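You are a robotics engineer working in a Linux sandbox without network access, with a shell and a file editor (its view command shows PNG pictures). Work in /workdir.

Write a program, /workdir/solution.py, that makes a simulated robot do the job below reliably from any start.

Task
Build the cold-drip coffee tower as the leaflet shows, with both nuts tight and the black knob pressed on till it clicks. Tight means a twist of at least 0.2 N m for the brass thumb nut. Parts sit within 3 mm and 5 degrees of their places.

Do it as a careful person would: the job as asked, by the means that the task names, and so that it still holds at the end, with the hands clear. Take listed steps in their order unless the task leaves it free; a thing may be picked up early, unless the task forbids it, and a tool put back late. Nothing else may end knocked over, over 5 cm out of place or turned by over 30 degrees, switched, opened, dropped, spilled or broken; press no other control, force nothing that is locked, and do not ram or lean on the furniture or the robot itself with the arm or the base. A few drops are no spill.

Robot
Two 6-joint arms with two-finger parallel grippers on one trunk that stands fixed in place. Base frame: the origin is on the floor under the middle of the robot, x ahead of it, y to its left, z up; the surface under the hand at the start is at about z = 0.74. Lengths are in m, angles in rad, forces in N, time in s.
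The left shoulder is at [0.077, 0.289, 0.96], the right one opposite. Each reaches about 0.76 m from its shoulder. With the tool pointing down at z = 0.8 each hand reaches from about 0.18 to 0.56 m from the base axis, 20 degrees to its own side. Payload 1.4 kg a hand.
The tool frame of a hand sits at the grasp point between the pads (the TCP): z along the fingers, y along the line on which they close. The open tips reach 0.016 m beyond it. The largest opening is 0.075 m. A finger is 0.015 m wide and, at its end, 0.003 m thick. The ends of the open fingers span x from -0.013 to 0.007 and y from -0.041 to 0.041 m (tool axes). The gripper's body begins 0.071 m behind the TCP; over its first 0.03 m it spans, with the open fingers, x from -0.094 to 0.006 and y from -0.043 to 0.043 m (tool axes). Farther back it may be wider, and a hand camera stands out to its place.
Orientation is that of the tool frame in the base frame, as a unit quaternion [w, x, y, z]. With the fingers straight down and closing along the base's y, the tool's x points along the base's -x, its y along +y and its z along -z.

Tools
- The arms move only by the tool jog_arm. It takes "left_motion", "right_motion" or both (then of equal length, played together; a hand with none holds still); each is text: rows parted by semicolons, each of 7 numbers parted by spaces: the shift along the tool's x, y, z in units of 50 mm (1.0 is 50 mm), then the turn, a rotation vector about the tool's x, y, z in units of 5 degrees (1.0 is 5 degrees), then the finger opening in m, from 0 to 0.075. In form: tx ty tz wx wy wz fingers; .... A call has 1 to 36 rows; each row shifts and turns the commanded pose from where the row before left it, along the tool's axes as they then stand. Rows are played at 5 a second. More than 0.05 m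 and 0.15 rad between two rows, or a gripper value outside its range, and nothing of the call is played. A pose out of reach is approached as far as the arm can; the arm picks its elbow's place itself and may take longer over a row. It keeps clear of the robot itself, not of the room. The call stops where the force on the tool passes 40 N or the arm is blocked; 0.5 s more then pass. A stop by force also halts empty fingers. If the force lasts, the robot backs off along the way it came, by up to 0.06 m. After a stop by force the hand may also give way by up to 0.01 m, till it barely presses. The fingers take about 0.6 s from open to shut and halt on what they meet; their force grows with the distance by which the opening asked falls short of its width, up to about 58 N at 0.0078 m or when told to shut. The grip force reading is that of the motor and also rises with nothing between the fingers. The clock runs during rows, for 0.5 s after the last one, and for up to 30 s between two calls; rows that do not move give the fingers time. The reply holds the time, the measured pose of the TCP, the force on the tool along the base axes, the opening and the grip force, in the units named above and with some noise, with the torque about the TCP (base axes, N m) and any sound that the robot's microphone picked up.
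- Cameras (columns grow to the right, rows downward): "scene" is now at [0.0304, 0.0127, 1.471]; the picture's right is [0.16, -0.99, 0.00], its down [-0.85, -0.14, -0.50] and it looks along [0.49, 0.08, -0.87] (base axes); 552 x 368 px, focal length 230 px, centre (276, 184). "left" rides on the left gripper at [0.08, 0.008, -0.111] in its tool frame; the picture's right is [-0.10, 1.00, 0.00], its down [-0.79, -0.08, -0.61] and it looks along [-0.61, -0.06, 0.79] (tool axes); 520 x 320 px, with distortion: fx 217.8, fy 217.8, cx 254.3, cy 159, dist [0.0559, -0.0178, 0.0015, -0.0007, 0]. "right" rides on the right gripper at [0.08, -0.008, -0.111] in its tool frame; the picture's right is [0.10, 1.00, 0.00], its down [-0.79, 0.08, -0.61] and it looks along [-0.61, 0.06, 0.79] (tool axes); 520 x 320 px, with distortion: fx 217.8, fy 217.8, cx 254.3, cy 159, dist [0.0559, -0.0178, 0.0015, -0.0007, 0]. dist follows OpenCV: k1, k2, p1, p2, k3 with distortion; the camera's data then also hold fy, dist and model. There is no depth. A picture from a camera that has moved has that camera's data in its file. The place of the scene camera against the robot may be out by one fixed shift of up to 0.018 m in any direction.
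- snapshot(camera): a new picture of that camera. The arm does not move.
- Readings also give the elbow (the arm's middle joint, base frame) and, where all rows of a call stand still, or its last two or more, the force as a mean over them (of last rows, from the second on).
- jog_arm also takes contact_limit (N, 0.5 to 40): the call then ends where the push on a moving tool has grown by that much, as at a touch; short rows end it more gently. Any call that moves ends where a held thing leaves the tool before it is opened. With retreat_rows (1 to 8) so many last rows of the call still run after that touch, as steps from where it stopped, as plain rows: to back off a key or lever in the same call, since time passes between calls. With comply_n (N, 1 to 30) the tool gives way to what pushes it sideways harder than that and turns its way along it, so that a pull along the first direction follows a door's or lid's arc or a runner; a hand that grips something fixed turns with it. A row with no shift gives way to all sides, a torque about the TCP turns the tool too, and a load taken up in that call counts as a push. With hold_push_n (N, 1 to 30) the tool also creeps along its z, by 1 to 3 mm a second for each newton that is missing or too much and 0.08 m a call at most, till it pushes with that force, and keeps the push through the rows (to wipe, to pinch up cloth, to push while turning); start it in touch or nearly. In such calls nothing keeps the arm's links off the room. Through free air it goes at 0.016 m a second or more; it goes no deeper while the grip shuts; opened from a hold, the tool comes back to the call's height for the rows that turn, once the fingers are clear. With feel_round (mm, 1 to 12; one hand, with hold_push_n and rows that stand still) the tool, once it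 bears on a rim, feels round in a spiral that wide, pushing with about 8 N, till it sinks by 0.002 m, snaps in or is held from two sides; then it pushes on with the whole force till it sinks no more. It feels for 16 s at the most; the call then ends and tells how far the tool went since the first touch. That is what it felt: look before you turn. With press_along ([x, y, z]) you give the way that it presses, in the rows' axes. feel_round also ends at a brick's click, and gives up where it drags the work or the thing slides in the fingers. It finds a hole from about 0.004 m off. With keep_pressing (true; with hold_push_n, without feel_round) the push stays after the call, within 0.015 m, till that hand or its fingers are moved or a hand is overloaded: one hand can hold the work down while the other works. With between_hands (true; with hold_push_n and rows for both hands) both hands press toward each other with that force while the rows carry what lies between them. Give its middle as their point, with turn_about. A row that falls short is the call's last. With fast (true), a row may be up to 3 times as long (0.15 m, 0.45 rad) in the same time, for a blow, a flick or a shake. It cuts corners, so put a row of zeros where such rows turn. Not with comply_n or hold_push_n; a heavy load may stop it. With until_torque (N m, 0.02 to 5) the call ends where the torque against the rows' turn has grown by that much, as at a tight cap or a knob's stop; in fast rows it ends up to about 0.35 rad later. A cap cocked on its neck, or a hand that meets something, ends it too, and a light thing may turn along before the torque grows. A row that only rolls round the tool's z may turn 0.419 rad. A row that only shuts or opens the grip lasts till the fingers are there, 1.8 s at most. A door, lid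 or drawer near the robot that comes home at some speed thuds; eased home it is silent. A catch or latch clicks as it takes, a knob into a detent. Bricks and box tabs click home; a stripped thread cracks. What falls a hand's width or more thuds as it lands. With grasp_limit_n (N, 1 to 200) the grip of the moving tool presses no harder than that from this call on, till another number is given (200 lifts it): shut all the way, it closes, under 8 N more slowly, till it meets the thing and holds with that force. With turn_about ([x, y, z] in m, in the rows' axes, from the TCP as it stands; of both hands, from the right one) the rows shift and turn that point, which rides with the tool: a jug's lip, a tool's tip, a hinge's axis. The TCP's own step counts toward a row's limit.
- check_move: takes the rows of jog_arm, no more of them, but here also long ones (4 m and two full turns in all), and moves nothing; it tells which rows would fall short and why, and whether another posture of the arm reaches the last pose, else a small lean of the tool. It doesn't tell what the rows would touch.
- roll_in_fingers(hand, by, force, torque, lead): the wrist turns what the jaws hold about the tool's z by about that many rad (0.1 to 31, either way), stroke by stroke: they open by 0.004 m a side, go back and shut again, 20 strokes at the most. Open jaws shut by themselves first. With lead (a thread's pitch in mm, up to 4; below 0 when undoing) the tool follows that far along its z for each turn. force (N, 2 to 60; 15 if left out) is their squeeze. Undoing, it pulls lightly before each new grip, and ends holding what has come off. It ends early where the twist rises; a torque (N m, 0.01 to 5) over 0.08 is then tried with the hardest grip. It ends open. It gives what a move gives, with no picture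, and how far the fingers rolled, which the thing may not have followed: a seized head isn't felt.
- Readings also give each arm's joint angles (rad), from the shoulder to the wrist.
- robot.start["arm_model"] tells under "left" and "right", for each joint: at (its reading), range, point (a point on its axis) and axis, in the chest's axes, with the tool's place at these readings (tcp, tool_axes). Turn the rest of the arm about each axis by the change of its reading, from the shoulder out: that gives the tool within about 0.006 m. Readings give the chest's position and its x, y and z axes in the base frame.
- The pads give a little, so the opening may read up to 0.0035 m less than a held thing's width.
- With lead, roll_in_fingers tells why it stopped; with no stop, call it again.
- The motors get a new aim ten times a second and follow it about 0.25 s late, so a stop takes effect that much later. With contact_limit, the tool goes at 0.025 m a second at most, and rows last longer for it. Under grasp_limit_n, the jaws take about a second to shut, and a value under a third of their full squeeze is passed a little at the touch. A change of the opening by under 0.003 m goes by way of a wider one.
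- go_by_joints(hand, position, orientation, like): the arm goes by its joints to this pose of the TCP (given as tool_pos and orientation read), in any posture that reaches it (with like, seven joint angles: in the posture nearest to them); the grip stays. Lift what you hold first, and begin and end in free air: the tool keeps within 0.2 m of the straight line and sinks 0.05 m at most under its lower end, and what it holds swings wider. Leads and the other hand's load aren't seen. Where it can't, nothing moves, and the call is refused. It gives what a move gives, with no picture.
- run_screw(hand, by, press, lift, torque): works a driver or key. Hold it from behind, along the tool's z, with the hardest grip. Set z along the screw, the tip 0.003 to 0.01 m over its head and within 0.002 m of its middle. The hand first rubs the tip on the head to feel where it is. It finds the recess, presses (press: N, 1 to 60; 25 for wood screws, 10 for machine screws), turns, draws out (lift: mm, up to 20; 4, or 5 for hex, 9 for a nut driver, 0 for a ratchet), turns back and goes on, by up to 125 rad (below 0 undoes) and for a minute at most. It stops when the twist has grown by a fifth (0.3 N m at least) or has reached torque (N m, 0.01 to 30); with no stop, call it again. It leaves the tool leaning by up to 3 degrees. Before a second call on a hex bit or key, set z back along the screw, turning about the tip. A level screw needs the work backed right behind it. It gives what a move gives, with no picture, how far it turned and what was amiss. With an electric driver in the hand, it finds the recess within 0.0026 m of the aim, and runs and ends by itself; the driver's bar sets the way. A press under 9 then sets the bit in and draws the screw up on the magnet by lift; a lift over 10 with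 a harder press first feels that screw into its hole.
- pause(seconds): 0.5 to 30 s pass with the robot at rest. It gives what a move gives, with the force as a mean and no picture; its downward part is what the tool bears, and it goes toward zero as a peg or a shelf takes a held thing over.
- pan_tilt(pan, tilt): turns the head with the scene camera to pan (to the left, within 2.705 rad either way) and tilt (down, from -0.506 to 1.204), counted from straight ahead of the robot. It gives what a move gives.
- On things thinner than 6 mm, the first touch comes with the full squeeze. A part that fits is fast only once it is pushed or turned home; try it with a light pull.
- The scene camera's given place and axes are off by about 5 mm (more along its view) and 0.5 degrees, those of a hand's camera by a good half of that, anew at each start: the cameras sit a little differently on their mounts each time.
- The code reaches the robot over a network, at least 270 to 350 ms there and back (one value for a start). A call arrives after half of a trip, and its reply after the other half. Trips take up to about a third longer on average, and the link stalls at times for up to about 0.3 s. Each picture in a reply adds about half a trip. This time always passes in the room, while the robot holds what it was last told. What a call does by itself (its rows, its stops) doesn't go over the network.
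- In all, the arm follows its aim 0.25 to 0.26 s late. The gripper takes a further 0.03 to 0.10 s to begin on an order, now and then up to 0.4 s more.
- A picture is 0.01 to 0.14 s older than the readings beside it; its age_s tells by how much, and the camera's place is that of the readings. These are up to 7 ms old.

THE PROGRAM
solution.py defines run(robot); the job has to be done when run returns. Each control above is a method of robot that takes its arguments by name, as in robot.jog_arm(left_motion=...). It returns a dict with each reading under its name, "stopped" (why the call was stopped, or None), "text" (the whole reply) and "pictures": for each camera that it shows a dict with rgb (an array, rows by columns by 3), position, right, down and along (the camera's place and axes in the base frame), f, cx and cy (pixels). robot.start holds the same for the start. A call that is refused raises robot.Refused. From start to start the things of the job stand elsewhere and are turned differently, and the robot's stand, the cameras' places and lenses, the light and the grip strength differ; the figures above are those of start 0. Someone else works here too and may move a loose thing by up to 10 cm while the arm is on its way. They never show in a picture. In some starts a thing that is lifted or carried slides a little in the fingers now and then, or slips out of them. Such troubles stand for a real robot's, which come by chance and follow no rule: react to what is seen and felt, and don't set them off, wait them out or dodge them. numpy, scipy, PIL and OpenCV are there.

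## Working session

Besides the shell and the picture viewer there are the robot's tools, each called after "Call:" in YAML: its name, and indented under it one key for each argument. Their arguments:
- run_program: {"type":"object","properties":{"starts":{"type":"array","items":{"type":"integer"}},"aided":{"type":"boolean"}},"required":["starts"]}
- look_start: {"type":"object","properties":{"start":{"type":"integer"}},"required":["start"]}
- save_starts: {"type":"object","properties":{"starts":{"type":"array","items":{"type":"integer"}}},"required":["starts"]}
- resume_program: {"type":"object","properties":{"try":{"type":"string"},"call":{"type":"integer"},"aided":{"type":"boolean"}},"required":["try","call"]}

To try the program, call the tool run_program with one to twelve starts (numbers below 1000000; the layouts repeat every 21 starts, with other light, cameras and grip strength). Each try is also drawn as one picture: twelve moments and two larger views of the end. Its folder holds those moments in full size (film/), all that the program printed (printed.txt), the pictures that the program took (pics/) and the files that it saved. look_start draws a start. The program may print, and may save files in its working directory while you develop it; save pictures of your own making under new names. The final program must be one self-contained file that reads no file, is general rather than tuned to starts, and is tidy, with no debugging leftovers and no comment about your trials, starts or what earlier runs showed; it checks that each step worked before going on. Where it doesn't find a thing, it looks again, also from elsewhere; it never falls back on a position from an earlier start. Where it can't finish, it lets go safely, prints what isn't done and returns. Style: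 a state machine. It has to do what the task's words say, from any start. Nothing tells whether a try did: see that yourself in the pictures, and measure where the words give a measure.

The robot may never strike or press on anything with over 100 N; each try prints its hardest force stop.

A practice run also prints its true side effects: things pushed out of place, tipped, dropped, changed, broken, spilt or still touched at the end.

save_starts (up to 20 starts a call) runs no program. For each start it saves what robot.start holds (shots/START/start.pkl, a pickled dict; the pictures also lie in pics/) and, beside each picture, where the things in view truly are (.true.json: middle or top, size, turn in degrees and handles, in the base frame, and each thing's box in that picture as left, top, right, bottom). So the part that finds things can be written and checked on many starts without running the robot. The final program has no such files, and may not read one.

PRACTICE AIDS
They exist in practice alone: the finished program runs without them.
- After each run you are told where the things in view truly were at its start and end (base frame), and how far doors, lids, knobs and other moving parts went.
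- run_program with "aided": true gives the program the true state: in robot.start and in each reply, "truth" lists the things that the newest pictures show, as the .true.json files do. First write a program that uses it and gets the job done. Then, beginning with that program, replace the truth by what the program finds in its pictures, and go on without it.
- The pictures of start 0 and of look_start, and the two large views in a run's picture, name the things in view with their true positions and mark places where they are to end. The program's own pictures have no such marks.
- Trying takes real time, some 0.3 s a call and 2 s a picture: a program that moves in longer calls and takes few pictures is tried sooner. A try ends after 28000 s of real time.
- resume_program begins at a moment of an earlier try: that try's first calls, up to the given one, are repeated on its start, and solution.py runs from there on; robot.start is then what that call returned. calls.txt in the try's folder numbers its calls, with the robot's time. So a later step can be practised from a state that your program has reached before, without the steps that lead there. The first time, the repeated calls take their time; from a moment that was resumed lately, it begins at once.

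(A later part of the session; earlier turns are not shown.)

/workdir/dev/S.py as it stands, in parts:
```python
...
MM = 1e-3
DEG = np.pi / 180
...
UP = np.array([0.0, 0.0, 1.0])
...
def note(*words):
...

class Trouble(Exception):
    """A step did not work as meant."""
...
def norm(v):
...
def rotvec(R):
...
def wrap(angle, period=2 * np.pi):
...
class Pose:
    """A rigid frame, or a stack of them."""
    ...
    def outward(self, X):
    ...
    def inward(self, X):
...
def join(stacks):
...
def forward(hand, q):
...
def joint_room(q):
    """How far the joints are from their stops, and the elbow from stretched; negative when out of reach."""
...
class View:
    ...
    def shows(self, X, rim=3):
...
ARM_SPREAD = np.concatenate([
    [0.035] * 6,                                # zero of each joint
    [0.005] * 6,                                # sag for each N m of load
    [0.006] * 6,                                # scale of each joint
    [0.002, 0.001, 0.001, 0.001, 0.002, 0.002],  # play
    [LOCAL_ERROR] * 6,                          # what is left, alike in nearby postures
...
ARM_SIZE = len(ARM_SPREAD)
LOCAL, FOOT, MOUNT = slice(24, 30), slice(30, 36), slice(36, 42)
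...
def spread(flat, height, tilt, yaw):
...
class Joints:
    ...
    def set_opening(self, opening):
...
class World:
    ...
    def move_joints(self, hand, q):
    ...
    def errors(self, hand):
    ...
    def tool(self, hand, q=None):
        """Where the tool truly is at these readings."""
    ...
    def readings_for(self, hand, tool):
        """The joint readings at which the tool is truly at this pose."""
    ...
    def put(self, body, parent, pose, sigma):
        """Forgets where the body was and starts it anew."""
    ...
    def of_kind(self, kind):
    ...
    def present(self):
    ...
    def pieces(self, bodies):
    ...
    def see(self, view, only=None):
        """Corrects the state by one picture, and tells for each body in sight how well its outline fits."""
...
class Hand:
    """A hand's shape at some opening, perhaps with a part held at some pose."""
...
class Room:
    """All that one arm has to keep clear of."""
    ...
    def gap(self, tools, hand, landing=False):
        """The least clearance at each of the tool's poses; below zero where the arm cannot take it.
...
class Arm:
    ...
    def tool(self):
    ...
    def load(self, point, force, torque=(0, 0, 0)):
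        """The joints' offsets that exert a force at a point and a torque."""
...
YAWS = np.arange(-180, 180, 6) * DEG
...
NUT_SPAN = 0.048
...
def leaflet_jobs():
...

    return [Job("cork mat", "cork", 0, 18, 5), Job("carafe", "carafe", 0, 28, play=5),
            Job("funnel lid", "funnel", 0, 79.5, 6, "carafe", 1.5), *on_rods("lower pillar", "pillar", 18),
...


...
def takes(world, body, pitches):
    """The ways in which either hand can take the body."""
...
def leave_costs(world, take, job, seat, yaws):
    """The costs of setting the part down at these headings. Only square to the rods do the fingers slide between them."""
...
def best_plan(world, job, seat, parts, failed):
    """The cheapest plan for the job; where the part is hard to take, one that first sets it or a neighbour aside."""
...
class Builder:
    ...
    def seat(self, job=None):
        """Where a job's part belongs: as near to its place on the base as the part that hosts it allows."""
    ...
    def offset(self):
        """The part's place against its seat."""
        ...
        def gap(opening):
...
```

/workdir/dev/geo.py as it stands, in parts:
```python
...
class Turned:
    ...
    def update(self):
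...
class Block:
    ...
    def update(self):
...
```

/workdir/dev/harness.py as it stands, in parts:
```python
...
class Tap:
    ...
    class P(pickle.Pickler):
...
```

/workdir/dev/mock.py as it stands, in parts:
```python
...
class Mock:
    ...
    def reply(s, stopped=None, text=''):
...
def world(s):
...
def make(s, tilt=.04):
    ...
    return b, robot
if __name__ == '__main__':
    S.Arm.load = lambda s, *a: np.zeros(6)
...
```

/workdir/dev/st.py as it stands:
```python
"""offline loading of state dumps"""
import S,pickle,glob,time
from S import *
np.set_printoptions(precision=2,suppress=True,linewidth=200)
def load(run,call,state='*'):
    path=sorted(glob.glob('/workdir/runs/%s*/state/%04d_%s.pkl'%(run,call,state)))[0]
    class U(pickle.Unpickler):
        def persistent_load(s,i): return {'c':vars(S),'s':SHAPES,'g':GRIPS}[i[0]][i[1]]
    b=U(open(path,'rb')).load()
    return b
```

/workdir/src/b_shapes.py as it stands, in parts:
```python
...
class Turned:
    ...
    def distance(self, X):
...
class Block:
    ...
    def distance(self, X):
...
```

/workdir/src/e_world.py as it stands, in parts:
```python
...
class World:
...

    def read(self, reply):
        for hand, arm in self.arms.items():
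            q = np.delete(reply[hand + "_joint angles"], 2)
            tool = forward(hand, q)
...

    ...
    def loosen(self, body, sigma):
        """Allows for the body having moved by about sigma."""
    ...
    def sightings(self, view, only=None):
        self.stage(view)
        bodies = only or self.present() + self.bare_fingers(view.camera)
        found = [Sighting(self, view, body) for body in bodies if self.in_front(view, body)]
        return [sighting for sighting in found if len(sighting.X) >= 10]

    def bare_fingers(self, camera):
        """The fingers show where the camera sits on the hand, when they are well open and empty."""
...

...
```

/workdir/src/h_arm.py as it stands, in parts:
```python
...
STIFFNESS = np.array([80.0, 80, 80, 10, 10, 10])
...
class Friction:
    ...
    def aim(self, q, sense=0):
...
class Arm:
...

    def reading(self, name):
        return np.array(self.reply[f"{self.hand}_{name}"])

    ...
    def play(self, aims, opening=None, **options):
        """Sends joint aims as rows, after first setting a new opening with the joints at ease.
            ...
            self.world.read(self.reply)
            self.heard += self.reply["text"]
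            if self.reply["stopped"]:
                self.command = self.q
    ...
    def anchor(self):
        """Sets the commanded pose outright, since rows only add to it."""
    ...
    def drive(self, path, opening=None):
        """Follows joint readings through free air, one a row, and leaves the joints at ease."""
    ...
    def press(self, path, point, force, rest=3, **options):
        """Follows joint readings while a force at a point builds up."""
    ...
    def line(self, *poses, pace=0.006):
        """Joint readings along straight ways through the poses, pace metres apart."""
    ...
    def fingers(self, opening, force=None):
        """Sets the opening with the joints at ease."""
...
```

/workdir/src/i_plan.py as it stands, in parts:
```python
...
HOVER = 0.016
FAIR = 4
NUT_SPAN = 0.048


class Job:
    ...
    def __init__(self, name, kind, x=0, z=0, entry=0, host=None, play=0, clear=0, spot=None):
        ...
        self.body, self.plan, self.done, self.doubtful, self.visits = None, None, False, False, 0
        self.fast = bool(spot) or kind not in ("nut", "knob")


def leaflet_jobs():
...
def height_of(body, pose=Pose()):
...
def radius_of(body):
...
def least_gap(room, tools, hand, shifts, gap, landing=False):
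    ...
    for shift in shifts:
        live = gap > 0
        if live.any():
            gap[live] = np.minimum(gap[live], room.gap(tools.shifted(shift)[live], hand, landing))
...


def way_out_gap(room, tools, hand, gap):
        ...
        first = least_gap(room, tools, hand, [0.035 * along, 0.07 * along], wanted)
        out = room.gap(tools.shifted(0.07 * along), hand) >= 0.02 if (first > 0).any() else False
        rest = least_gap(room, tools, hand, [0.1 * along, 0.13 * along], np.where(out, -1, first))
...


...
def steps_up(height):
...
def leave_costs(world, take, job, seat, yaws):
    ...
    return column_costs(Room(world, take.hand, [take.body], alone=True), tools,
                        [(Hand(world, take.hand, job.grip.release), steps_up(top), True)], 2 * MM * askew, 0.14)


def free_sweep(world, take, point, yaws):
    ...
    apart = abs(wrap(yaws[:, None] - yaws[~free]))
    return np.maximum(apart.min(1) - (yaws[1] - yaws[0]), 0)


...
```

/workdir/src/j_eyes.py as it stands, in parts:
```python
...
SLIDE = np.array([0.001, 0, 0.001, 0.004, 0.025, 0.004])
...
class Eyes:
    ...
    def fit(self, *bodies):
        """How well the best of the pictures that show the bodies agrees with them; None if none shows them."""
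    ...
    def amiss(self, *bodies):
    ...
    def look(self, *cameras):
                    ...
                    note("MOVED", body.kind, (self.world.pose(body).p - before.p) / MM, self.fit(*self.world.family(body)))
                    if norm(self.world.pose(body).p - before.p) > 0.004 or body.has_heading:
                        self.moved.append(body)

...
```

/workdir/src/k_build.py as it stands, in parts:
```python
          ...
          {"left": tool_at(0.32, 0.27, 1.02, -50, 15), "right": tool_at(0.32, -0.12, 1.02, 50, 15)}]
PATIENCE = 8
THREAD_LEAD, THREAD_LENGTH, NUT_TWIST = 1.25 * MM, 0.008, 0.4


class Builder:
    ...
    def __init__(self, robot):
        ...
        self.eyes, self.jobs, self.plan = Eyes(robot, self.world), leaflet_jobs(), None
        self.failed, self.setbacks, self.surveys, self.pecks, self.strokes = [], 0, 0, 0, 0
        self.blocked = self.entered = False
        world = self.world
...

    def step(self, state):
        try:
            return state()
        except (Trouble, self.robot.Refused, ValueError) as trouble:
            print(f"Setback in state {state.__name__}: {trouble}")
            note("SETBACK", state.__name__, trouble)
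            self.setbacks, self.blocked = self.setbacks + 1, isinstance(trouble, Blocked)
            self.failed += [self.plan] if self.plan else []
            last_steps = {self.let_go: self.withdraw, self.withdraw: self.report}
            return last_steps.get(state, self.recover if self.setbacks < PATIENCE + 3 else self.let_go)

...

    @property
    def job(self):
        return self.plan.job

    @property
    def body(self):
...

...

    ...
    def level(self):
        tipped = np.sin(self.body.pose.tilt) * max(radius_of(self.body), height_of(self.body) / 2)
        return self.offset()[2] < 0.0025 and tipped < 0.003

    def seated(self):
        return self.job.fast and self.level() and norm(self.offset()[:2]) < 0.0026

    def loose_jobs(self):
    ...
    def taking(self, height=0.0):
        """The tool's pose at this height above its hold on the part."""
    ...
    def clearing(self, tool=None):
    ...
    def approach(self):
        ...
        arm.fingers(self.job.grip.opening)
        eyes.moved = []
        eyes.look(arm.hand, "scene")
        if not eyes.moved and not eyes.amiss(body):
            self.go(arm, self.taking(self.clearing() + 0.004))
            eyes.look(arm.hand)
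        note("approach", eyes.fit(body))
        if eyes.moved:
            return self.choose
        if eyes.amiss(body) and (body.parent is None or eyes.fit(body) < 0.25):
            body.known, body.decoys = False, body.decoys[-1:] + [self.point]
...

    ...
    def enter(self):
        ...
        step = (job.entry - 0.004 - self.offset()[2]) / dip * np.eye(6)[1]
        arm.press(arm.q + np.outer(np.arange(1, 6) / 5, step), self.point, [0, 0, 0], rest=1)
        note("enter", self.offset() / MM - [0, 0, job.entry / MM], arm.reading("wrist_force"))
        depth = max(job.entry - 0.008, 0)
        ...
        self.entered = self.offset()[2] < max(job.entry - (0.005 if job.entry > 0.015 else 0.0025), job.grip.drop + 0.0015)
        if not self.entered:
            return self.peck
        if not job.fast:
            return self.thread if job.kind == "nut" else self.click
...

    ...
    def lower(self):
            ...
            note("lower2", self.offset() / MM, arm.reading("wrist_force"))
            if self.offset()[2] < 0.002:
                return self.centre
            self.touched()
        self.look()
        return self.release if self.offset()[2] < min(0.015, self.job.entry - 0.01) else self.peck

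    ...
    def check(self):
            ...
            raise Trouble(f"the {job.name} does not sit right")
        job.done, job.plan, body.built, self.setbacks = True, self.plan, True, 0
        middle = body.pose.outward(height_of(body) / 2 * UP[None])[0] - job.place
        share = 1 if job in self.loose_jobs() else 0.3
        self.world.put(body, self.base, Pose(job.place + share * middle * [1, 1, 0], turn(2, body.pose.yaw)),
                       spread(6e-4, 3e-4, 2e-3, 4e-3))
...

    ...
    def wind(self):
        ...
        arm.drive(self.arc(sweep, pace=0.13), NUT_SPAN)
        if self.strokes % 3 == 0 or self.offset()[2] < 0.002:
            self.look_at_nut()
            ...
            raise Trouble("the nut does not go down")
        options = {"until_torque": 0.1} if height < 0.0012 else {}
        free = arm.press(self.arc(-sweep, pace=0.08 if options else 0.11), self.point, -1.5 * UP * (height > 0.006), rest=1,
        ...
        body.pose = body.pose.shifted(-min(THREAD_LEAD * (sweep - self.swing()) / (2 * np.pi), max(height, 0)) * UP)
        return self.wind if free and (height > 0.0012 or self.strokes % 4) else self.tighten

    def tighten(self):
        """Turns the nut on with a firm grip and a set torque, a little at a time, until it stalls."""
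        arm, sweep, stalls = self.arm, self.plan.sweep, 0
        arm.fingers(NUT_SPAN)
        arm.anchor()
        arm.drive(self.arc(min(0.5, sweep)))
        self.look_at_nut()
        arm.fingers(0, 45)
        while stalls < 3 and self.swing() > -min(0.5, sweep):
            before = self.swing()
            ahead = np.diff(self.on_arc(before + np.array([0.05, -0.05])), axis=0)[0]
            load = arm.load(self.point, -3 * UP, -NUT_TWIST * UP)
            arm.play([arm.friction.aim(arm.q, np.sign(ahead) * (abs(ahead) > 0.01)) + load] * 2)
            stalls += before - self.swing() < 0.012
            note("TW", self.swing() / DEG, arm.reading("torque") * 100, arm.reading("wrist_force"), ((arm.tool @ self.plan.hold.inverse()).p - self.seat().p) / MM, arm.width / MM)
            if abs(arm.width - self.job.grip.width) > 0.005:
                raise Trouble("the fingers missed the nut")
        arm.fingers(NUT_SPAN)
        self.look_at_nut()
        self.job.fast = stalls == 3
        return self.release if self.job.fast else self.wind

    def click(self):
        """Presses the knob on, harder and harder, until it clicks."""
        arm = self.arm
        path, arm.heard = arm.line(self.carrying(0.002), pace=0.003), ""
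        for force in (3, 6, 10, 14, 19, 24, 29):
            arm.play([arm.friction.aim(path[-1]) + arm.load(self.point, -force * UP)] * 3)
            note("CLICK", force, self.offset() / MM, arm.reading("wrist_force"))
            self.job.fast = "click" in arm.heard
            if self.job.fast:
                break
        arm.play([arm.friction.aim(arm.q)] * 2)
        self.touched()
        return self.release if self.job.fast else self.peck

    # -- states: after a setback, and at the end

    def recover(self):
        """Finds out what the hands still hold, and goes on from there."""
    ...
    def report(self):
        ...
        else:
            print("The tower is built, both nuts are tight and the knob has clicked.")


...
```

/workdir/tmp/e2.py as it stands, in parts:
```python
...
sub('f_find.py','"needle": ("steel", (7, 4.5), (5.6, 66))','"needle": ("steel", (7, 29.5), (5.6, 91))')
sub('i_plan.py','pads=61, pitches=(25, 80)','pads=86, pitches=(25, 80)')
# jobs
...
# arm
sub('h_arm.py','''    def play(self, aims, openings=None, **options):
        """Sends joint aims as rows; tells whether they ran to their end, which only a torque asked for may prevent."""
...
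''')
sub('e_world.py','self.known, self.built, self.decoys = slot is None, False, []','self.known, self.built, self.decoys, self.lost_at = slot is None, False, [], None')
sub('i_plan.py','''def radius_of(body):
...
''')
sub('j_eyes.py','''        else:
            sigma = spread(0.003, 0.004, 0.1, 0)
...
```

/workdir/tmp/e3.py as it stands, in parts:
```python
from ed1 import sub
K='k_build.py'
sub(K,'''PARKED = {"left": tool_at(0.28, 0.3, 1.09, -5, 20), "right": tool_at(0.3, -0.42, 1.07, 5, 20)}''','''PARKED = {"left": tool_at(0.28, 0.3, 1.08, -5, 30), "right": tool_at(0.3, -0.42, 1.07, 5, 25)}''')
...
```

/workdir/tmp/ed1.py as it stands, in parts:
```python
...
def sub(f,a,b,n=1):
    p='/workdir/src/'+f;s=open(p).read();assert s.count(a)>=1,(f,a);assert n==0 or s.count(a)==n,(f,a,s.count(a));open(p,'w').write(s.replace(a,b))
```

View /workdir/tmp/a.png

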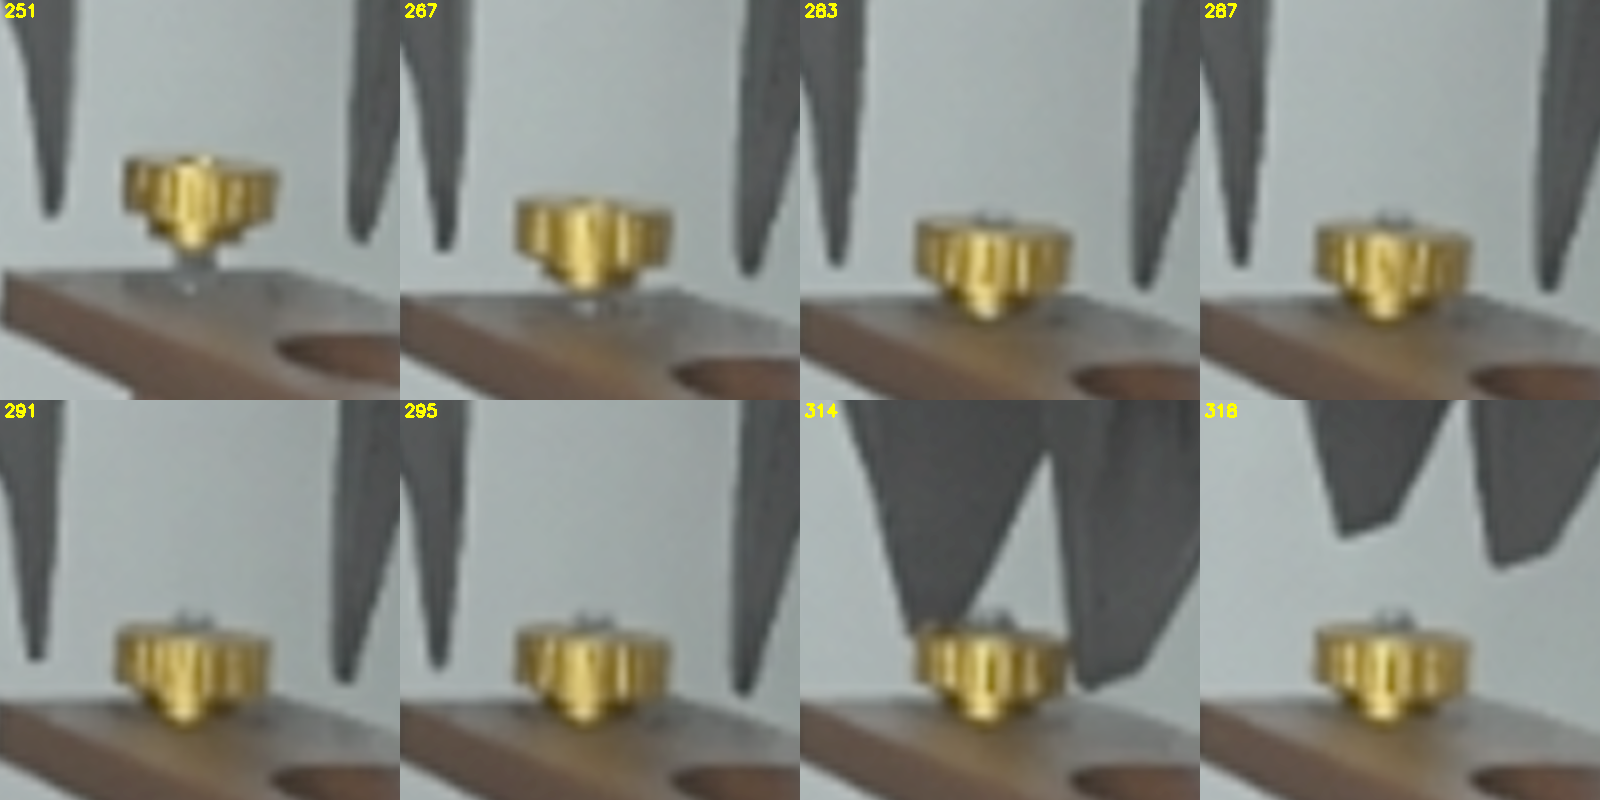

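```bash
cd /workdir/dev; export OMP_NUM_THREADS=1 OPENBLAS_NUM_THREADS=1; cat > t36.py <<'EOF'
from mock import *
import sys
np.set_printoptions(precision=2)
def upto(s,name):
    b,robot=make(s);w=b.world
    for job in b.jobs:
        if job.name==name: return b,job
        body=next(x for x in w.of_kind(job.kind) if not x.built);w.put(body,b.base,Pose(job.place),spread(1e-3,1e-3,.01,.01));body.built=job.done=True;job.body=body
def who(room,tools,hand):
    out={}
    q=room.world.readings_for(room.hand,tools)
    for body,piece,pose in room.world.pieces([x for x in room.world.present() if x.built or x.kind in('base','leaflet')]):
        for n,c in(('tips',hand.tips),('back',hand.back)):
            X=tools.outward(c.balls[...,:3].reshape(-1,3));d=piece.distance(pose.inward(X))-c.balls[...,3].ravel()
            if d.min()<.004: i=np.unravel_index(d.argmin(),d.shape);out[body.kind,body.pieces.index(piece),n]=(round(d.min()*1e3,1),int(i[0]),(c.balls[...,:3].reshape(-1,3)[i[1]]*1e3).round())
    return out
if __name__=='__main__':
  b,job=upto(5,'cork mat');w=b.world;seat=b.seat(job);body=w.of_kind('cork')[0]
  T=takes(w,body,job.grip.pitches);print([(t.hand[0],round(t.pitch/DEG),round(t.costs.min(),1),round(leave_costs(w,t,job,seat,wrap(YAWS+seat.yaw)).min(),1)) for t in T],seat.p,w.pose(body).p)
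  print([(x.kind,w.pose(x).p.round(3)) for x in w.present() if norm(w.pose(x).p-w.pose(body).p)<.15])
  for s in (3,18):
    b,job=upto(s,'nut 1');w=b.world;seat=b.seat(job);p=best_plan(w,job,seat,w.of_kind('nut'),[]);print(s,p.hand,p.pitch/DEG,p.leave_yaw/DEG,p.sweep/DEG,seat.p)
    for z in (.016,.006,.001):
        tools=p.tool(Pose(seat.p+z*UP),p.leave_yaw+p.sweep*np.linspace(-1,1,13));room=Room(w,p.hand,alone=True)
        print(z,joint_room(w.readings_for(p.hand,tools)),(room.gap(tools,Hand(w,p.hand,NUT_SPAN),True)*1e3).round(),who(room,tools,Hand(w,p.hand,NUT_SPAN)))
EOF
python3 t36.py; cat ../src/b_shapes.py | sed -n 1,30p; grep -n "class Block" -A40 ../src/b_shapes.py; sed -n 1,75p ../src/d_view.py | grep -n "def outline" -A16
```

```text
[('l', -20, np.float64(1.4), np.float64(inf)), ('l', -15, np.float64(1.4), np.float64(inf)), ('l', -10, np.float64(0.6), np.float64(inf)), ('l', -5, np.float64(0.2), np.float64(inf)), ('l', 0, np.float64(0.2), np.float64(inf)), ('l', 5, np.float64(0.2), np.float64(inf)), ('l', 10, np.float64(0.1), np.float64(inf)), ('l', 15, np.float64(0.1), np.float64(inf)), ('l', 20, np.float64(0.1), np.float64(inf)), ('l', 25, np.float64(0.2), np.float64(inf)), ('l', 30, np.float64(0.2), np.float64(inf)), ('l', 35, np.float64(0.2), np.float64(inf)), ('l', 40, np.float64(0.2), np.float64(inf)), ('l', 45, np.float64(0.2), np.float64(inf)), ('l', 50, np.float64(0.7), np.float64(inf)), ('r', -20, np.float64(1.7), np.float64(inf)), ('r', -15, np.float64(0.8), np.float64(inf)), ('r', -10, np.float64(0.4), np.float64(inf)), ('r', -5, np.float64(0.2), np.float64(inf)), ('r', 0, np.float64(0.2), np.float64(inf)), ('r', 5, np.float64(0.1), np.float64(inf)), ('r', 10, np.float64(0.1), np.float64(inf)), ('r', 15, np.float64(0.1), np.float64(inf)), ('r',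 20, np.float64(0.1), np.float64(inf)), ('r', 25, np.float64(0.1), np.float64(inf)), ('r', 30, np.float64(0.1), np.float64(inf)), ('r', 35, np.float64(0.1), np.float64(inf)), ('r', 40, np.float64(0.2), np.float64(inf)), ('r', 45, np.float64(0.3), np.float64(inf)), ('r', 50, np.float64(0.7), np.float64(inf))] [0.43 0.09 0.76] [0.31 0.09 0.74]
[('base', array([0.43, 0.1 , 0.74])), ('cork', array([0.31, 0.09, 0.74])), ('carafe', array([ 0.32, -0.04,  0.74]))]
3 left 45.0 -34.555378450856736 65.99999999999999 [0.44 0.02 0.96]
0.016 [0.25 0.52 0.73 0.88 0.98 1.04 1.05 1.03 0.96 0.85 0.68 0.46 0.18] [30. 30. 30. 30. 30. 30. 30. 30. 30. 30. 30. 30. 30.] {}
0.006 [0.3  0.56 0.77 0.92 1.02 1.08 1.09 1.07 1.   0.89 0.72 0.5  0.22] [20. 20. 20. 20. 20. 20. 20. 20. 20. 20. 20. 20. 20.] {}
0.001 [0.32 0.58 0.79 0.94 1.04 1.1  1.11 1.09 1.02 0.91 0.74 0.52 0.25] [20. 20. 20. 20. 20. 20. 20. 20. 20. 20. 20. 20. 20.] {}
18 left 25.0 -24.44411306981695 419.99999999999994 [0.43 0.1  0.96]
0.016 [ 0.24  0.5  -0.06 -1.   -1.    0.14  0.52  0.06 -1.   -1.    0.02  0.52  0.17] [   30.    30. -1000. -1000. -1000.    30.    30.    30. -1000. -1000. -1000.    30.    30.] {}
0.006 [ 0.28  0.54 -0.01 -1.   -0.66  0.18  0.56  0.1  -1.   -1.    0.07  0.56  0.21] [   20.    20. -1000. -1000. -1000.    20.    20.    20. -1000. -1000.    20.    20.    20.] {}
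0.001 [ 0.3   0.56  0.01 -1.   -0.6   0.2   0.58  0.12 -0.73 -1.    0.09  0.58  0.23] [   20.    20. -1000. -1000. -1000.    20.    20.    20. -1000. -1000.    20.    20.    20.] {}


# ---------------------------------------------------------------- shapes
# A piece tells its outline from a viewpoint (edges), what it covers (hides) and how far points are from it.

NO_EDGES = (np.zeros((0, 3)),) * 3


def line_samples(a, b, step):
    count = int(np.clip(norm(b - a) / step, 1, 40))
    return a + (np.arange(count)[:, None] + 0.5) / count * (b - a)


class Turned:
    """A solid of revolution from rows (r, z, mark), anticlockwise in the r-z plane.

    Mark 1 is a crease that shows, 0 shows in outline only, -1 is not used for fitting. The more trust,
    the more points the outline gets.
    """

    def __init__(self, rows, at=(0, 0), solid=True, trust=1.0):
        rows, self.trust = np.array(rows, float), trust
        self.at, self.v, self.mark, self.solid = np.array([*at, 0.0]) * MM, rows[:, :2] * MM, rows[:, 2], solid
        run = np.diff(self.v, axis=0)
        self.normal = unit(np.c_[run[:, 1], -run[:, 0]])
        self.low, self.high, self.radius = self.v[:, 1].min(), self.v[:, 1].max(), self.v[:, 0].max()
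        self.centre = self.at + UP * (self.low + self.high) / 2
        self.bound = np.hypot(self.radius, (self.high - self.low) / 2)
        self.field = None

98:class Block:
99-    """The convex hull of some corners; lines lists the pairs of corners whose edge is fitted."""
100-
101-    solid = True
102-
103-    def __init__(self, corners, lines=(), holes=()):
104-        self.v, self.lines, self.holes = np.array(corners, float) * MM, lines, np.array(holes, float) * MM
105-        self.hull = ConvexHull(self.v)
106-        self.planes = self.hull.equations[np.unique(self.hull.equations.round(6), axis=0, return_index=True)[1]]
107-        self.centre, self.half = (self.v.min(0) + self.v.max(0)) / 2, np.ptp(self.v, axis=0) / 2
108-        self.bound = norm(self.v - self.centre).max()
109-        self.touching = abs(self.v @ self.planes[:, :3].T + self.planes[:, 3]) < 1e-6
110-
111-    def edges(self, eye, step):
112-        out = [NO_EDGES]
113-        facing = self.planes @ [*eye, 1] > 0
114-        for i, j in self.lines:
115-            faces = self.touching[i] & self.touching[j]
116-            if (facing & faces).any():
117-                X = line_samples(self.v[i], self.v[j], step)
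118-                out.append((X, 0 * X + unit(self.v[j] - self.v[i]), 0 * X + unit(self.planes[faces, :3].sum(0))))
119-        return tuple(np.concatenate(column) for column in zip(*out))
120-
121-    def hides(self, X, eye):
122-        a, b = X @ self.planes[:, :3].T + self.planes[:, 3], self.planes @ [*eye, 1]
123-        t = a / np.where(abs(a - b) < 1e-12, 1e-12, a - b)
124-        enter, leave = np.where((a > 0) & (b <= 0), t, 0).max(1), np.where((a <= 0) & (b > 0), t, 1).min(1)
125-        return ~((a > 0) & (b > 0)).any(1) & (enter < leave)
126-
127-    def distance(self, X):
128-        gap = (X @ self.planes[:, :3].T + self.planes[:, 3]).max(-1)
129-        gap = np.where(gap > 0, np.maximum(gap, norm(np.maximum(abs(X - self.centre) - self.half, 0))), gap)
130-        for x, r in self.holes:
131-            gap = np.maximum(gap, r - np.hypot(X[..., 0] - x, X[..., 1]))
132-        return gap
133-
134-    def skin(self, step):
135-        """Points on the surface, closest together along the edges."""
136-        out = [self.v]
137-        for i, j in zip(*np.nonzero(np.triu(self.touching.astype(int) @ self.touching.T >= 2, 1))):
138-            out.append(line_samples(self.v[i], self.v[j], step / 2))
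```

```bash
cd /workdir/dev; export OMP_NUM_THREADS=1 OPENBLAS_NUM_THREADS=1; cat > t34.py <<'EOF'
from rp import *
run='029_start42';start=pickle.load(open('/workdir/shots/42/start.pkl','rb'))
def view(w,n,state):
    w.move_joints('right',load(run,state,'choose').world.arms['right'].q);w.arms['right'].set_opening(.0336)
    pic=dict(start['pictures']['right']);pic['rgb']=cv2.imdecode(pickle.load(open(glob.glob('/workdir/runs/%s/see/%04d_right.pkl'%(run,n))[0],'rb'))[1],1)
    g=forward('right',w.arms['right'].q)@w.arms['right'].mount;pic.update(position=g.p,right=g.R[:,0],down=g.R[:,1],along=g.R[:,2]);return w.view('right',pic)
if __name__=='__main__':
 for mode in ('asis','noleaf','skip','loose','loose noleaf'):
    b=load(run,15,'choose');w=b.world
    if 'noleaf' in mode: w.of_kind('leaflet')[0].known=False
    for n,s in ((27,28),(23,23))[mode=='skip':]:
        v=view(w,n,s)
        if 'loose' in mode and n==23:
            i=np.arange(ARM_SIZE)[LOCAL]+w.offset['right'];w.P[i,i]+=.012**2
        res=w.see(v);print(mode,n,' '.join('%s:%.2f'%(k.kind[:4],s.fit) for k,s in res.items()),w.arms['right'].q)
    print((w.errors('right')/ARM_SPREAD).round(1))
EOF
python3 t34.py; grep -h "amiss\|MOVED" ../runs/029_start4[345]/log.txt | awk '{print $3,$4}' | sort | uniq -c
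```

```text
asis 27 leaf:0.71 pill:0.18 [ 0.36  0.22  1.99 -0.16  1.6   0.03]
asis 23 leaf:0.45 shel:0.56 shel:0.52 pill:0.45 pill:0.61 pill:0.41 pill:0.29 need:0.15 [ 0.36  0.45  2.1  -0.49  1.6   0.04]
[-0.5 -0.2 -0.7  0.7 -0.1 -0.8  0.   0.3  1.4 -1.3 -0.2 -0.  -0.2 -0.3  0.6 -1.2  0.6  0.7  0.7  0.2  0.4  0.7  1.   1.1  0.9 -0.2 -0.2 -0.1 -0.8  0.4  3.7  0.5 -0.4  1.1 -1.7 -0.   0.4  0.1  1.5
  0.1 -0.3 -1.3]
noleaf 27  [ 0.36  0.22  1.99 -0.16  1.6   0.03]
noleaf 23 shel:0.75 shel:0.88 pill:0.68 pill:0.69 pill:0.86 pill:0.74 need:0.80 [ 0.36  0.45  2.1  -0.49  1.6   0.04]
[-0.2 -0.2 -0.3  0.9 -0.3 -0.3  0.   0.5 -0.4 -0.4  0.  -0.   0.1  0.1 -0.2 -0.3 -0.  -0.3 -0.6 -0.2 -0.5  0.  -0.4  0.6 -0.4  0.1  0.2 -0.  -0.7  0.1  3.5 -1.  -1.2 -0.5 -1.5 -0.   0.4  0.   1.5
  0.1 -0.5 -1.3]
skip 23 leaf:0.43 shel:0.71 shel:0.64 pill:0.67 pill:0.67 pill:0.85 pill:0.73 need:0.81 [ 0.36  0.45  2.1  -0.49  1.6   0.04]
[-0.2 -0.1 -0.4  1.  -0.3 -0.4  0.   0.4 -0.2 -0.7 -0.  -0.   0.1  0.  -0.1 -0.9  0.1  0.  -0.3 -0.2 -0.4  0.3 -0.1  0.7 -0.4  0.1  0.1  0.  -0.4  0.1  3.6 -0.7 -1.4 -0.2 -1.5 -0.   0.4  0.1  1.5
  0.1 -0.4 -1.3]
loose 27 leaf:0.71 pill:0.18 [ 0.36  0.22  1.99 -0.16  1.6   0.03]
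loose 23 leaf:0.40 shel:0.78 shel:0.83 pill:0.70 pill:0.72 pill:0.85 pill:0.72 need:0.81 [ 0.36  0.45  2.1  -0.49  1.6   0.04]
[ -0.6  -0.4  -0.3   0.8  -0.2  -0.8   0.    0.5   0.6  -1.4  -0.2   0.   -0.1   0.1   0.3  -1.5   0.8   0.2   0.1  -0.1   0.    0.7   1.    1.   -4.1  13.  -14.5 -10.5 -24.7  -2.9   3.5   0.4  -0.6
   0.8  -1.7  -0.    0.4   0.1   1.5   0.2  -0.4  -1.3]
loose noleaf 27  [ 0.36  0.22  1.99 -0.16  1.6   0.03]
loose noleaf 23 shel:0.80 shel:0.86 pill:0.72 pill:0.72 pill:0.87 pill:0.76 need:0.82 [ 0.36  0.45  2.1  -0.49  1.6   0.04]
[ -0.3  -0.2  -0.5   0.9  -0.2  -0.5   0.    0.4   0.1  -1.1  -0.1   0.   -0.1   0.1   0.1  -0.6   0.3   0.1  -0.5  -0.   -0.3   0.3   0.    0.5  -6.    5.4  -1.5  -6.3 -18.6  -5.1   3.5  -0.4  -1.2
   0.2  -1.5  -0.    0.4   0.1   1.5   0.1  -0.4  -1.3]
      1 MOVED amber
      5 MOVED base
      1 MOVED carafe
      1 MOVED collar
      1 MOVED filter
      1 MOVED funnel
      1 MOVED nut
     12 MOVED rack
      2 MOVED shelf
      4 amiss amber
     10 amiss base
      3 amiss carafe
      5 amiss collar
      3 amiss cork
      1 amiss filter
      2 amiss funnel
      5 amiss knob
      1 amiss nut
     24 amiss rack
      2 amiss shelf
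```

```bash
cd /workdir; cp -r src tmp/src_ctx8; cat > tmp/e4.py <<'EOF'
from ed1 import sub
K,P,W,E,A='k_build.py','i_plan.py','e_world.py','j_eyes.py','h_arm.py'
sub(W,'''        bodies = only or self.present() + self.bare_fingers(view.camera)
''','''        bodies = only or self.landmarks(view.camera) + self.bare_fingers(view.camera)
''')
sub(W,'''    def bare_fingers(self, camera):''','''    def landmarks(self, camera):
        """The leaflet's shape is too rough a guide from close by."""
        return [body for body in self.present() if camera == "scene" or body.kind != "leaflet"]

    def bare_fingers(self, camera):''')
sub(W,'''    def read(self, reply):
''','''    def read(self, reply):
        self.time = reply["time"]
''')
sub(E,'''                    if norm(self.world.pose(body).p - before.p) > 0.004 or body.has_heading:
''','''                    after = self.world.pose(body)
                    if norm(after.p - before.p) + 0.06 * body.has_heading * norm(rotvec(before.R.T @ after.R)) > 0.005:
''')
# planner
sub(P,'''apart.min(1) - (yaws[1] - yaws[0])''','''apart.min(1) - (YAWS[1] - YAWS[0])''')
sub(P,'''        live = gap > 0
''','''        live = gap > -GRAZE
''')
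sub(P,'''if (first > 0).any() else False''','''if (first > -GRAZE).any() else False''')
sub(P,'''steps_up(top), True)], 2 * MM * askew, 0.14)''','''steps_up(top), True)],
                        np.where(askew, 2 * MM, -GRAZE), 0.14)''')
sub(P,'''FAIR = 4
''','''FAIR = 4
GRAZE = 0.001
''')
sub(P,'''        self.fast = bool(spot) or kind not in ("nut", "knob")
''','''        self.fast = bool(spot) or kind not in ("nut", "knob")
        self.on_rods = not spot and kind in ("pillar", "shelf", "nut")
''')
# builder
sub(K,'''PATIENCE = 8
THREAD_LEAD, THREAD_LENGTH, NUT_TWIST = 1.25 * MM, 0.008, 0.4
''','''PATIENCE, TIME_LIMIT = 8, 3600
THREAD_LEAD, THREAD_LENGTH = 1.25 * MM, 0.008
TWIST_GROWTH, TWIST_RANGE = 0.22, (0.38, 0.55)
''')
sub(K,'''        self.failed, self.setbacks, self.surveys, self.pecks, self.strokes = [], 0, 0, 0, 0
''','''        self.failed, self.setbacks, self.surveys, self.replans, self.pecks, self.strokes = [], 0, 0, 0, 0, 0
''')
sub(K,'''    def step(self, state):
        try:
            return state()
        except (Trouble, self.robot.Refused, ValueError) as trouble:
''','''    def step(self, state):
        """Runs one state. Trouble leads to recovery; too much of it, or of time, to a safe end."""
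        endings = {self.let_go: self.withdraw, self.withdraw: self.report, self.report: None}
        if self.world.time > TIME_LIMIT and state not in endings:
            return self.let_go
        try:
            return state()
        except Exception as trouble:
''')
sub(K,'''            note("SETBACK", state.__name__, trouble)
''','''            note("SETBACK", state.__name__, trouble, "" if isinstance(trouble, Trouble) else __import__("traceback").format_exc())
''')
sub(K,'''            last_steps = {self.let_go: self.withdraw, self.withdraw: self.report}
            return last_steps.get(state,''','''            return endings.get(state,''')
sub(K,'''        tipped = np.sin(self.body.pose.tilt) * max(radius_of(self.body), height_of(self.body) / 2)
        return self.offset()[2] < 0.0025 and tipped < 0.003
''','''        tipped = np.sin(self.body.pose.tilt) * min(max(radius_of(self.body), height_of(self.body) / 2), 0.04)
        return self.offset()[2] < 0.0025 and tipped < 0.003
''')
sub(K,'''norm(self.offset()[:2]) < 0.0026
''','''norm(self.offset()[:2]) < (0.0045 if self.job.on_rods else 0.0026)
''')
sub(K,'''        eyes.moved = []
        eyes.look(arm.hand, "scene")
        if not eyes.moved and not eyes.amiss(body):
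            self.go(arm, self.taking(self.clearing() + 0.004))
            eyes.look(arm.hand)
        note("approach", eyes.fit(body))
        if eyes.moved:
            return self.choose
''','''        eyes.moved, settled = [], self.replans >= 3
        eyes.look(arm.hand, "scene")
        if (settled or not eyes.moved) and not eyes.amiss(body):
            self.go(arm, self.taking(self.clearing() + 0.004))
            eyes.look(arm.hand)
        note("approach", eyes.fit(body))
        self.replans = self.replans + 1 if eyes.moved and not settled else 0
        if self.replans:
            return self.choose
''')
sub(K,'''        arm.press(arm.q + np.outer(np.arange(1, 6) / 5, step), self.point, [0, 0, 0], rest=1)
''','''        arm.heard = ""
        arm.press(arm.q + np.outer(np.arange(1, 6) / 5, step), self.point, [0, 0, 0], rest=1)
''')
sub(K,'''        if not self.entered:
            return self.peck
        if not job.fast:''','''        if not self.entered and not (job.kind == "knob" and arm.clicked):
            return self.peck
        if not job.fast:''')
sub(K,'''            if self.offset()[2] < 0.002:
                return self.centre
            self.touched()
''','''            if self.offset()[2] < (0.013 if self.job.on_rods else 0.002):
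                return self.centre
            self.touched()
''')
sub(K,'''        if self.strokes % 3 == 0 or self.offset()[2] < 0.002:''','''        if self.strokes % 3 == 0 or self.offset()[2] < 0.0018 and self.strokes % 2:''')
sub(K,'''        options = {"until_torque": 0.1} if height < 0.0012 else {}''','''        options = {"until_torque": 0.1} if height < 0.002 else {}''')
sub(K,'''        return self.wind if free and (height > 0.0012 or self.strokes % 4) else self.tighten
''','''        return self.wind if free and (height > 0.0015 or self.strokes % 3) else self.tighten

    def twist_on(self, twist):
        """Turns the held nut a little against this twist; tells from the joints' lag what twist it met."""
        arm, q = self.arm, self.arm.q
        ahead = np.diff(self.on_arc(self.swing() + np.array([0.05, -0.05])), axis=0)[0] / 0.1
        step = ahead * np.clip(0.6 / (STIFFNESS @ ahead ** 2), 0.012, 0.04)
        load = arm.load(self.point, -3 * UP, -twist * UP)
        arm.play([arm.friction.aim(q + step, np.sign(ahead) * (abs(ahead) > 0.1)) + load] * 2)
        note("TW", twist, self.swing() / DEG, arm.reading("torque") * 100, arm.reading("wrist_force"), ahead * 10, (arm.q - q) / MM, arm.width / MM)
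        if abs(arm.width - self.job.grip.width) > 0.005:
            raise Trouble("the fingers missed the nut")
        return np.clip(twist + STIFFNESS * (q + step - arm.q) @ ahead, 0, 0.65)
''')
s=open('/workdir/src/'+K).read()
a,b=s.index('    def tighten(self):'),s.index('    # -- states: after a setback')
s=s[:a]+'''    def tighten(self):
        """Turns the nut on with a firm grip until the twist has grown by enough over what friction alone shows."""
        arm, job, span = self.arm, self.job, min(0.5, self.plan.sweep)
        arm.fingers(NUT_SPAN)
        arm.anchor()
        arm.drive(self.arc(span))
        self.look_at_nut()
        arm.fingers(0, 45)
        twists, strained = [self.twist_on(self.twist_on(0.1))], 0
        while not job.fast and len(twists) < 45 and self.swing() > -span and (len(twists) < 4 or max(twists[-3:]) > 0.06):
            before = self.swing()
            twists.append(self.twist_on(twists[-1]))
            strained += (before - self.swing()) * (twists[-1] > 0.3)
            job.fast = min(twists[-2:]) > np.clip(min(twists) + TWIST_GROWTH, *TWIST_RANGE) or strained > 0.25
        if job.fast:
            print(f"{job.name}: the twist grew from {min(twists):.2f} to {twists[-1]:.2f} N m;"
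                  f" the wrist reads {arm.reading('torque')[2]:.2f} N m")
        arm.fingers(NUT_SPAN)
        self.look_at_nut()
        return self.release if job.fast else self.wind

    def click(self):
        """Presses the knob on, harder and harder, until it clicks."""
        arm = self.arm
        home = arm.line(self.carrying(0.002), pace=0.003)[-1]
        for force in (3, 6, 10, 14, 19):
            if not arm.clicked:
                arm.play([arm.friction.aim(home) + arm.load(self.point, -force * UP)] * 3)
                note("CLICK", force, self.offset() / MM, arm.reading("wrist_force"))
        arm.play([arm.friction.aim(arm.q)] * 2)
        self.touched()
        if not arm.clicked:
            self.world.loosen(self.body, 2 * SLIDE)
            self.look()
        self.job.fast = arm.clicked or self.offset()[2] < 0.001
        print("knob: " + ("clicked" if arm.clicked else "no click was heard"))
        return self.release if self.job.fast else self.peck

'''+s[b:]
open('/workdir/src/'+K,'w').write(s)
sub(A,'''    def reading(self, name):''','''    @property
    def clicked(self):
        return "snap" in self.heard or "click" in self.heard

    def reading(self, name):''')
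sub(A,'''            self.heard += self.reply["text"]
''','''            self.heard += "".join(self.reply["text"].partition("heard:")[1:])
''')
sub(K,'''        job.done, job.plan, body.built, self.setbacks = True, self.plan, True, 0
''','''        job.done, job.plan, body.built, self.setbacks = True, self.plan, True, 0
        print(f"{job.name}: seated at {self.world.time:.0f} s, {norm(body.pose.p - job.place) / MM:.1f} mm"
              f" and {body.pose.tilt / DEG:.1f} degrees from its place")
''')
sub(K,'''            print("The tower is built, both nuts are tight and the knob has clicked.")''','''            print("The tower is built, both nuts are tight and the knob is pressed home.")''')
EOF
cd tmp; python3 e4.py; cd ../dev; python3 - <<'EOF'
import pickle
r=pickle.load(open('../runs/029_start45/rec.pkl','rb'));print(repr(r[441][2]['text'][-200:]),list(r[441][2]))
print(list(pickle.load(open('../shots/42/start.pkl','rb'))))
EOF
awk '/PLAN upper collar/{f=1} f' ../runs/029_start44/log.txt | grep -v "grasp miss\| align \| suit \|find \|amiss" | cut -c1-150 | head -64
```

```text
"ints allow a turn about the tool's z of: [1.047, -1.396]\nchest position: [0.0, -0.0001, 0.96]\nchest axes: [[1.0, 0.0, 0.0], [0.0, 1.0, 0.0], [0.0, 0.0, 1.0]]\nhead pan, tilt: [0.222, 1.051]\nheard: snap" ['stopped', 'text', 'time', 'left_tool_pos', 'left_orientation', 'left_wrist_force', 'left_mean force', 'left_torque', 'left_opening', 'left_grasp_force', 'left_joint angles', 'left_elbow', 'right_tool_pos', 'right_orientation', 'right_wrist_force', 'right_mean force', 'right_torque', 'right_opening', 'right_grasp_force', 'right_joint angles', 'right_elbow', "left joints allow a turn about the tool's z of", 'chest position', 'chest axes', 'head pan, tilt', 'heard', 'truth']
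['stopped', 'text', 'time', 'left_tool_pos', 'left_orientation', 'left_wrist_force', 'left_torque', 'left_opening', 'left_grasp_force', 'left_joint angles', 'left_elbow', 'right_tool_pos', 'right_orientation', 'right_wrist_force', 'right_torque', 'right_opening', 'right_grasp_force', 'right_joint angles', 'right_elbow', 'chest position', 'chest axes', 'head pan, tilt', 'pictures', 'arm_model']
222 539 PLAN upper collar left 20 0.13 0.25 0 -48 0
230 558 approach 0.75
234 567 width 48.90 18.9
239 583 carry 0.66 [-1.4  0.2 23.8] [ 5.5  0.  24.7] 0.49
245 595 enter [-0.3  0.7 -5.5] [-2.1  1.6 -1.2]
246 597 press [ 0.2 -0.7 -7.3] [ 2.3 -1.1  1.7]
247 598 release 65.60 66.00
250 601 CHECK upper collar 0.59 [-0.8 -0.5  0.2] 0.44 0.68
250 601 PLAN water flask left 45 0.50 0.82 66 -30 0
258 623 approach 0.69
260 629 width 57.00 19.4
266 647 carry 0.61 [-4.4  2.6 26. ] [44.7  0.5 50.2] 1.07
274 661 enter [-0.4  0.1 -5.8] [-0.9  0.2 -1.1]
275 663 press [ -1.5   1.  -12.6] [ 1.8 -1.3  0.1]
276 664 lower [-0.5 -0.4  3.1] [ 1.4 -1.1  0.1]
277 666 lower2 [ 1.3  0.1 -0. ] [-1.  -0.3  4.2]
279 666 centre [-0.2 -0.1 -0.2]
280 669 release 74.00 73.90
283 673 CHECK water flask 0.68 [-0.1  0.6  0.4] 0.20 0.76
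283 673 PLAN needle left 50 0.34 1.14 -36 -6 0
291 693 approach 0.70
298 708 width 10.90 18.4
303 723 carry 0.58 [  0.3   0.3 100.9] [59.8 -0.3 60. ] 2.11
309 736 enter [ 0.7  0.4 -5.1] [-0.5  1.6 -1. ]
310 738 press [ -2.4   0.7 -12.5] [ 2.3 -0.9  1.4]
311 740 lower [0.7 0.1 3.3] [ 2.3 -1.3 -0.1]
312 742 lower2 [ 0.1 -0.2 -0.2] [ 1.3 -0.1  3. ]
313 744 release 27.20 27.20
316 748 CHECK needle 0.65 [ 0.1  0.1 -0.6] 1.19 0.65
316 748 PLAN wooden lid left 35 0.30 0.55 -90 -36 0
324 769 approach 0.72
329 780 width 57.10 19.5
334 795 carry 0.67 [ 0.4  1.5 46.6] [ 6.1  0.1 22.1] 0.35
342 809 enter [ 1.6 -0.6 -4.5] [ 0.2 -0.1  0.4]
343 811 press [ -3.3   1.2 -14.1] [ 2.1 -1.4  1.2]
344 813 lower [-0.3 -0.3  2.1] [ 2.3 -0.6  1.6]
345 815 lower2 [ 3.2 -1.8  1. ] [-0.2  0.8  7. ]
346 816 release 74.00 74.00
349 819 CHECK wooden lid 0.62 [-0.4  0.8  0.9] 1.01 0.69
349 819 PLAN knob left 35 0.15 0.74 -42 -6 0
357 840 MOVED rack [-1.2  2.  -0. ] 0.65
357 840 approach 0.87
357 840 PLAN knob left 35 0.15 0.74 -42 -6 0
364 852 approach 0.87
366 857 width 22.70 38.9
371 873 carry 0.73 [ 0.4 -1.1 30.9] [11.3 -0.  22. ] 0.31
375 880 enter [ 0.6  0.  -2.9] [-0.8  0.1 -0.1]
376 882 press [ -1.7   0.5 -12. ] [ 2.  -2.   1.6]
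377 883 REPLY ['heard: snap']
377 883 CLICK 3 [ 1.  -0.   0.5] [ 1.2 -1.4  3.8]
378 884 CLICK 6 [0.7 0.2 0.2] [1. 0. 4.]
379 886 CLICK 10 [ 0.7  0.8 -0.5] [ 1.  -2.1  9.9]
380 887 CLICK 14 [ 0.7  1.5 -1.2] [ 1.8 -1.8 14.5]
381 889 CLICK 19 [-0.4  2.6 -2.5] [-0.3 -0.7 18.2]
382 890 CLICK 24 [-1.4  3.7 -4.4] [ 0.  -0.8 22.4]
383 892 CLICK 29 [-1.3  4.  -8.6] [ 1.   0.  24.8]
390 903 enter [ 0.6 -1.1 -4. ] [-1.1 -0.2 -1.1]
391 905 press [ -0.2   0.7 -11.7] [ 0.8 -1.1  1. ]
392 906 CLICK 3 [-0.6  0.3  0.2] [ 1.  -0.7  3.8]
393 908 CLICK 6 [-0.5  0.8 -0.1] [ 1.3 -0.7  6.2]
394 909 CLICK 10 [-0.6  1.1 -0.4] [ 1.2 -1.2  9.1]
395 910 CLICK 14 [-0.7  1.7 -1. ] [ 0.8 -1.  13.8]
396 912 CLICK 19 [-1.6  3.  -2. ] [ 0.3 -0.3 17.5]
397 914 CLICK 24 [-2.8  4.  -4.5] [-0.2  0.7 21.2]
```

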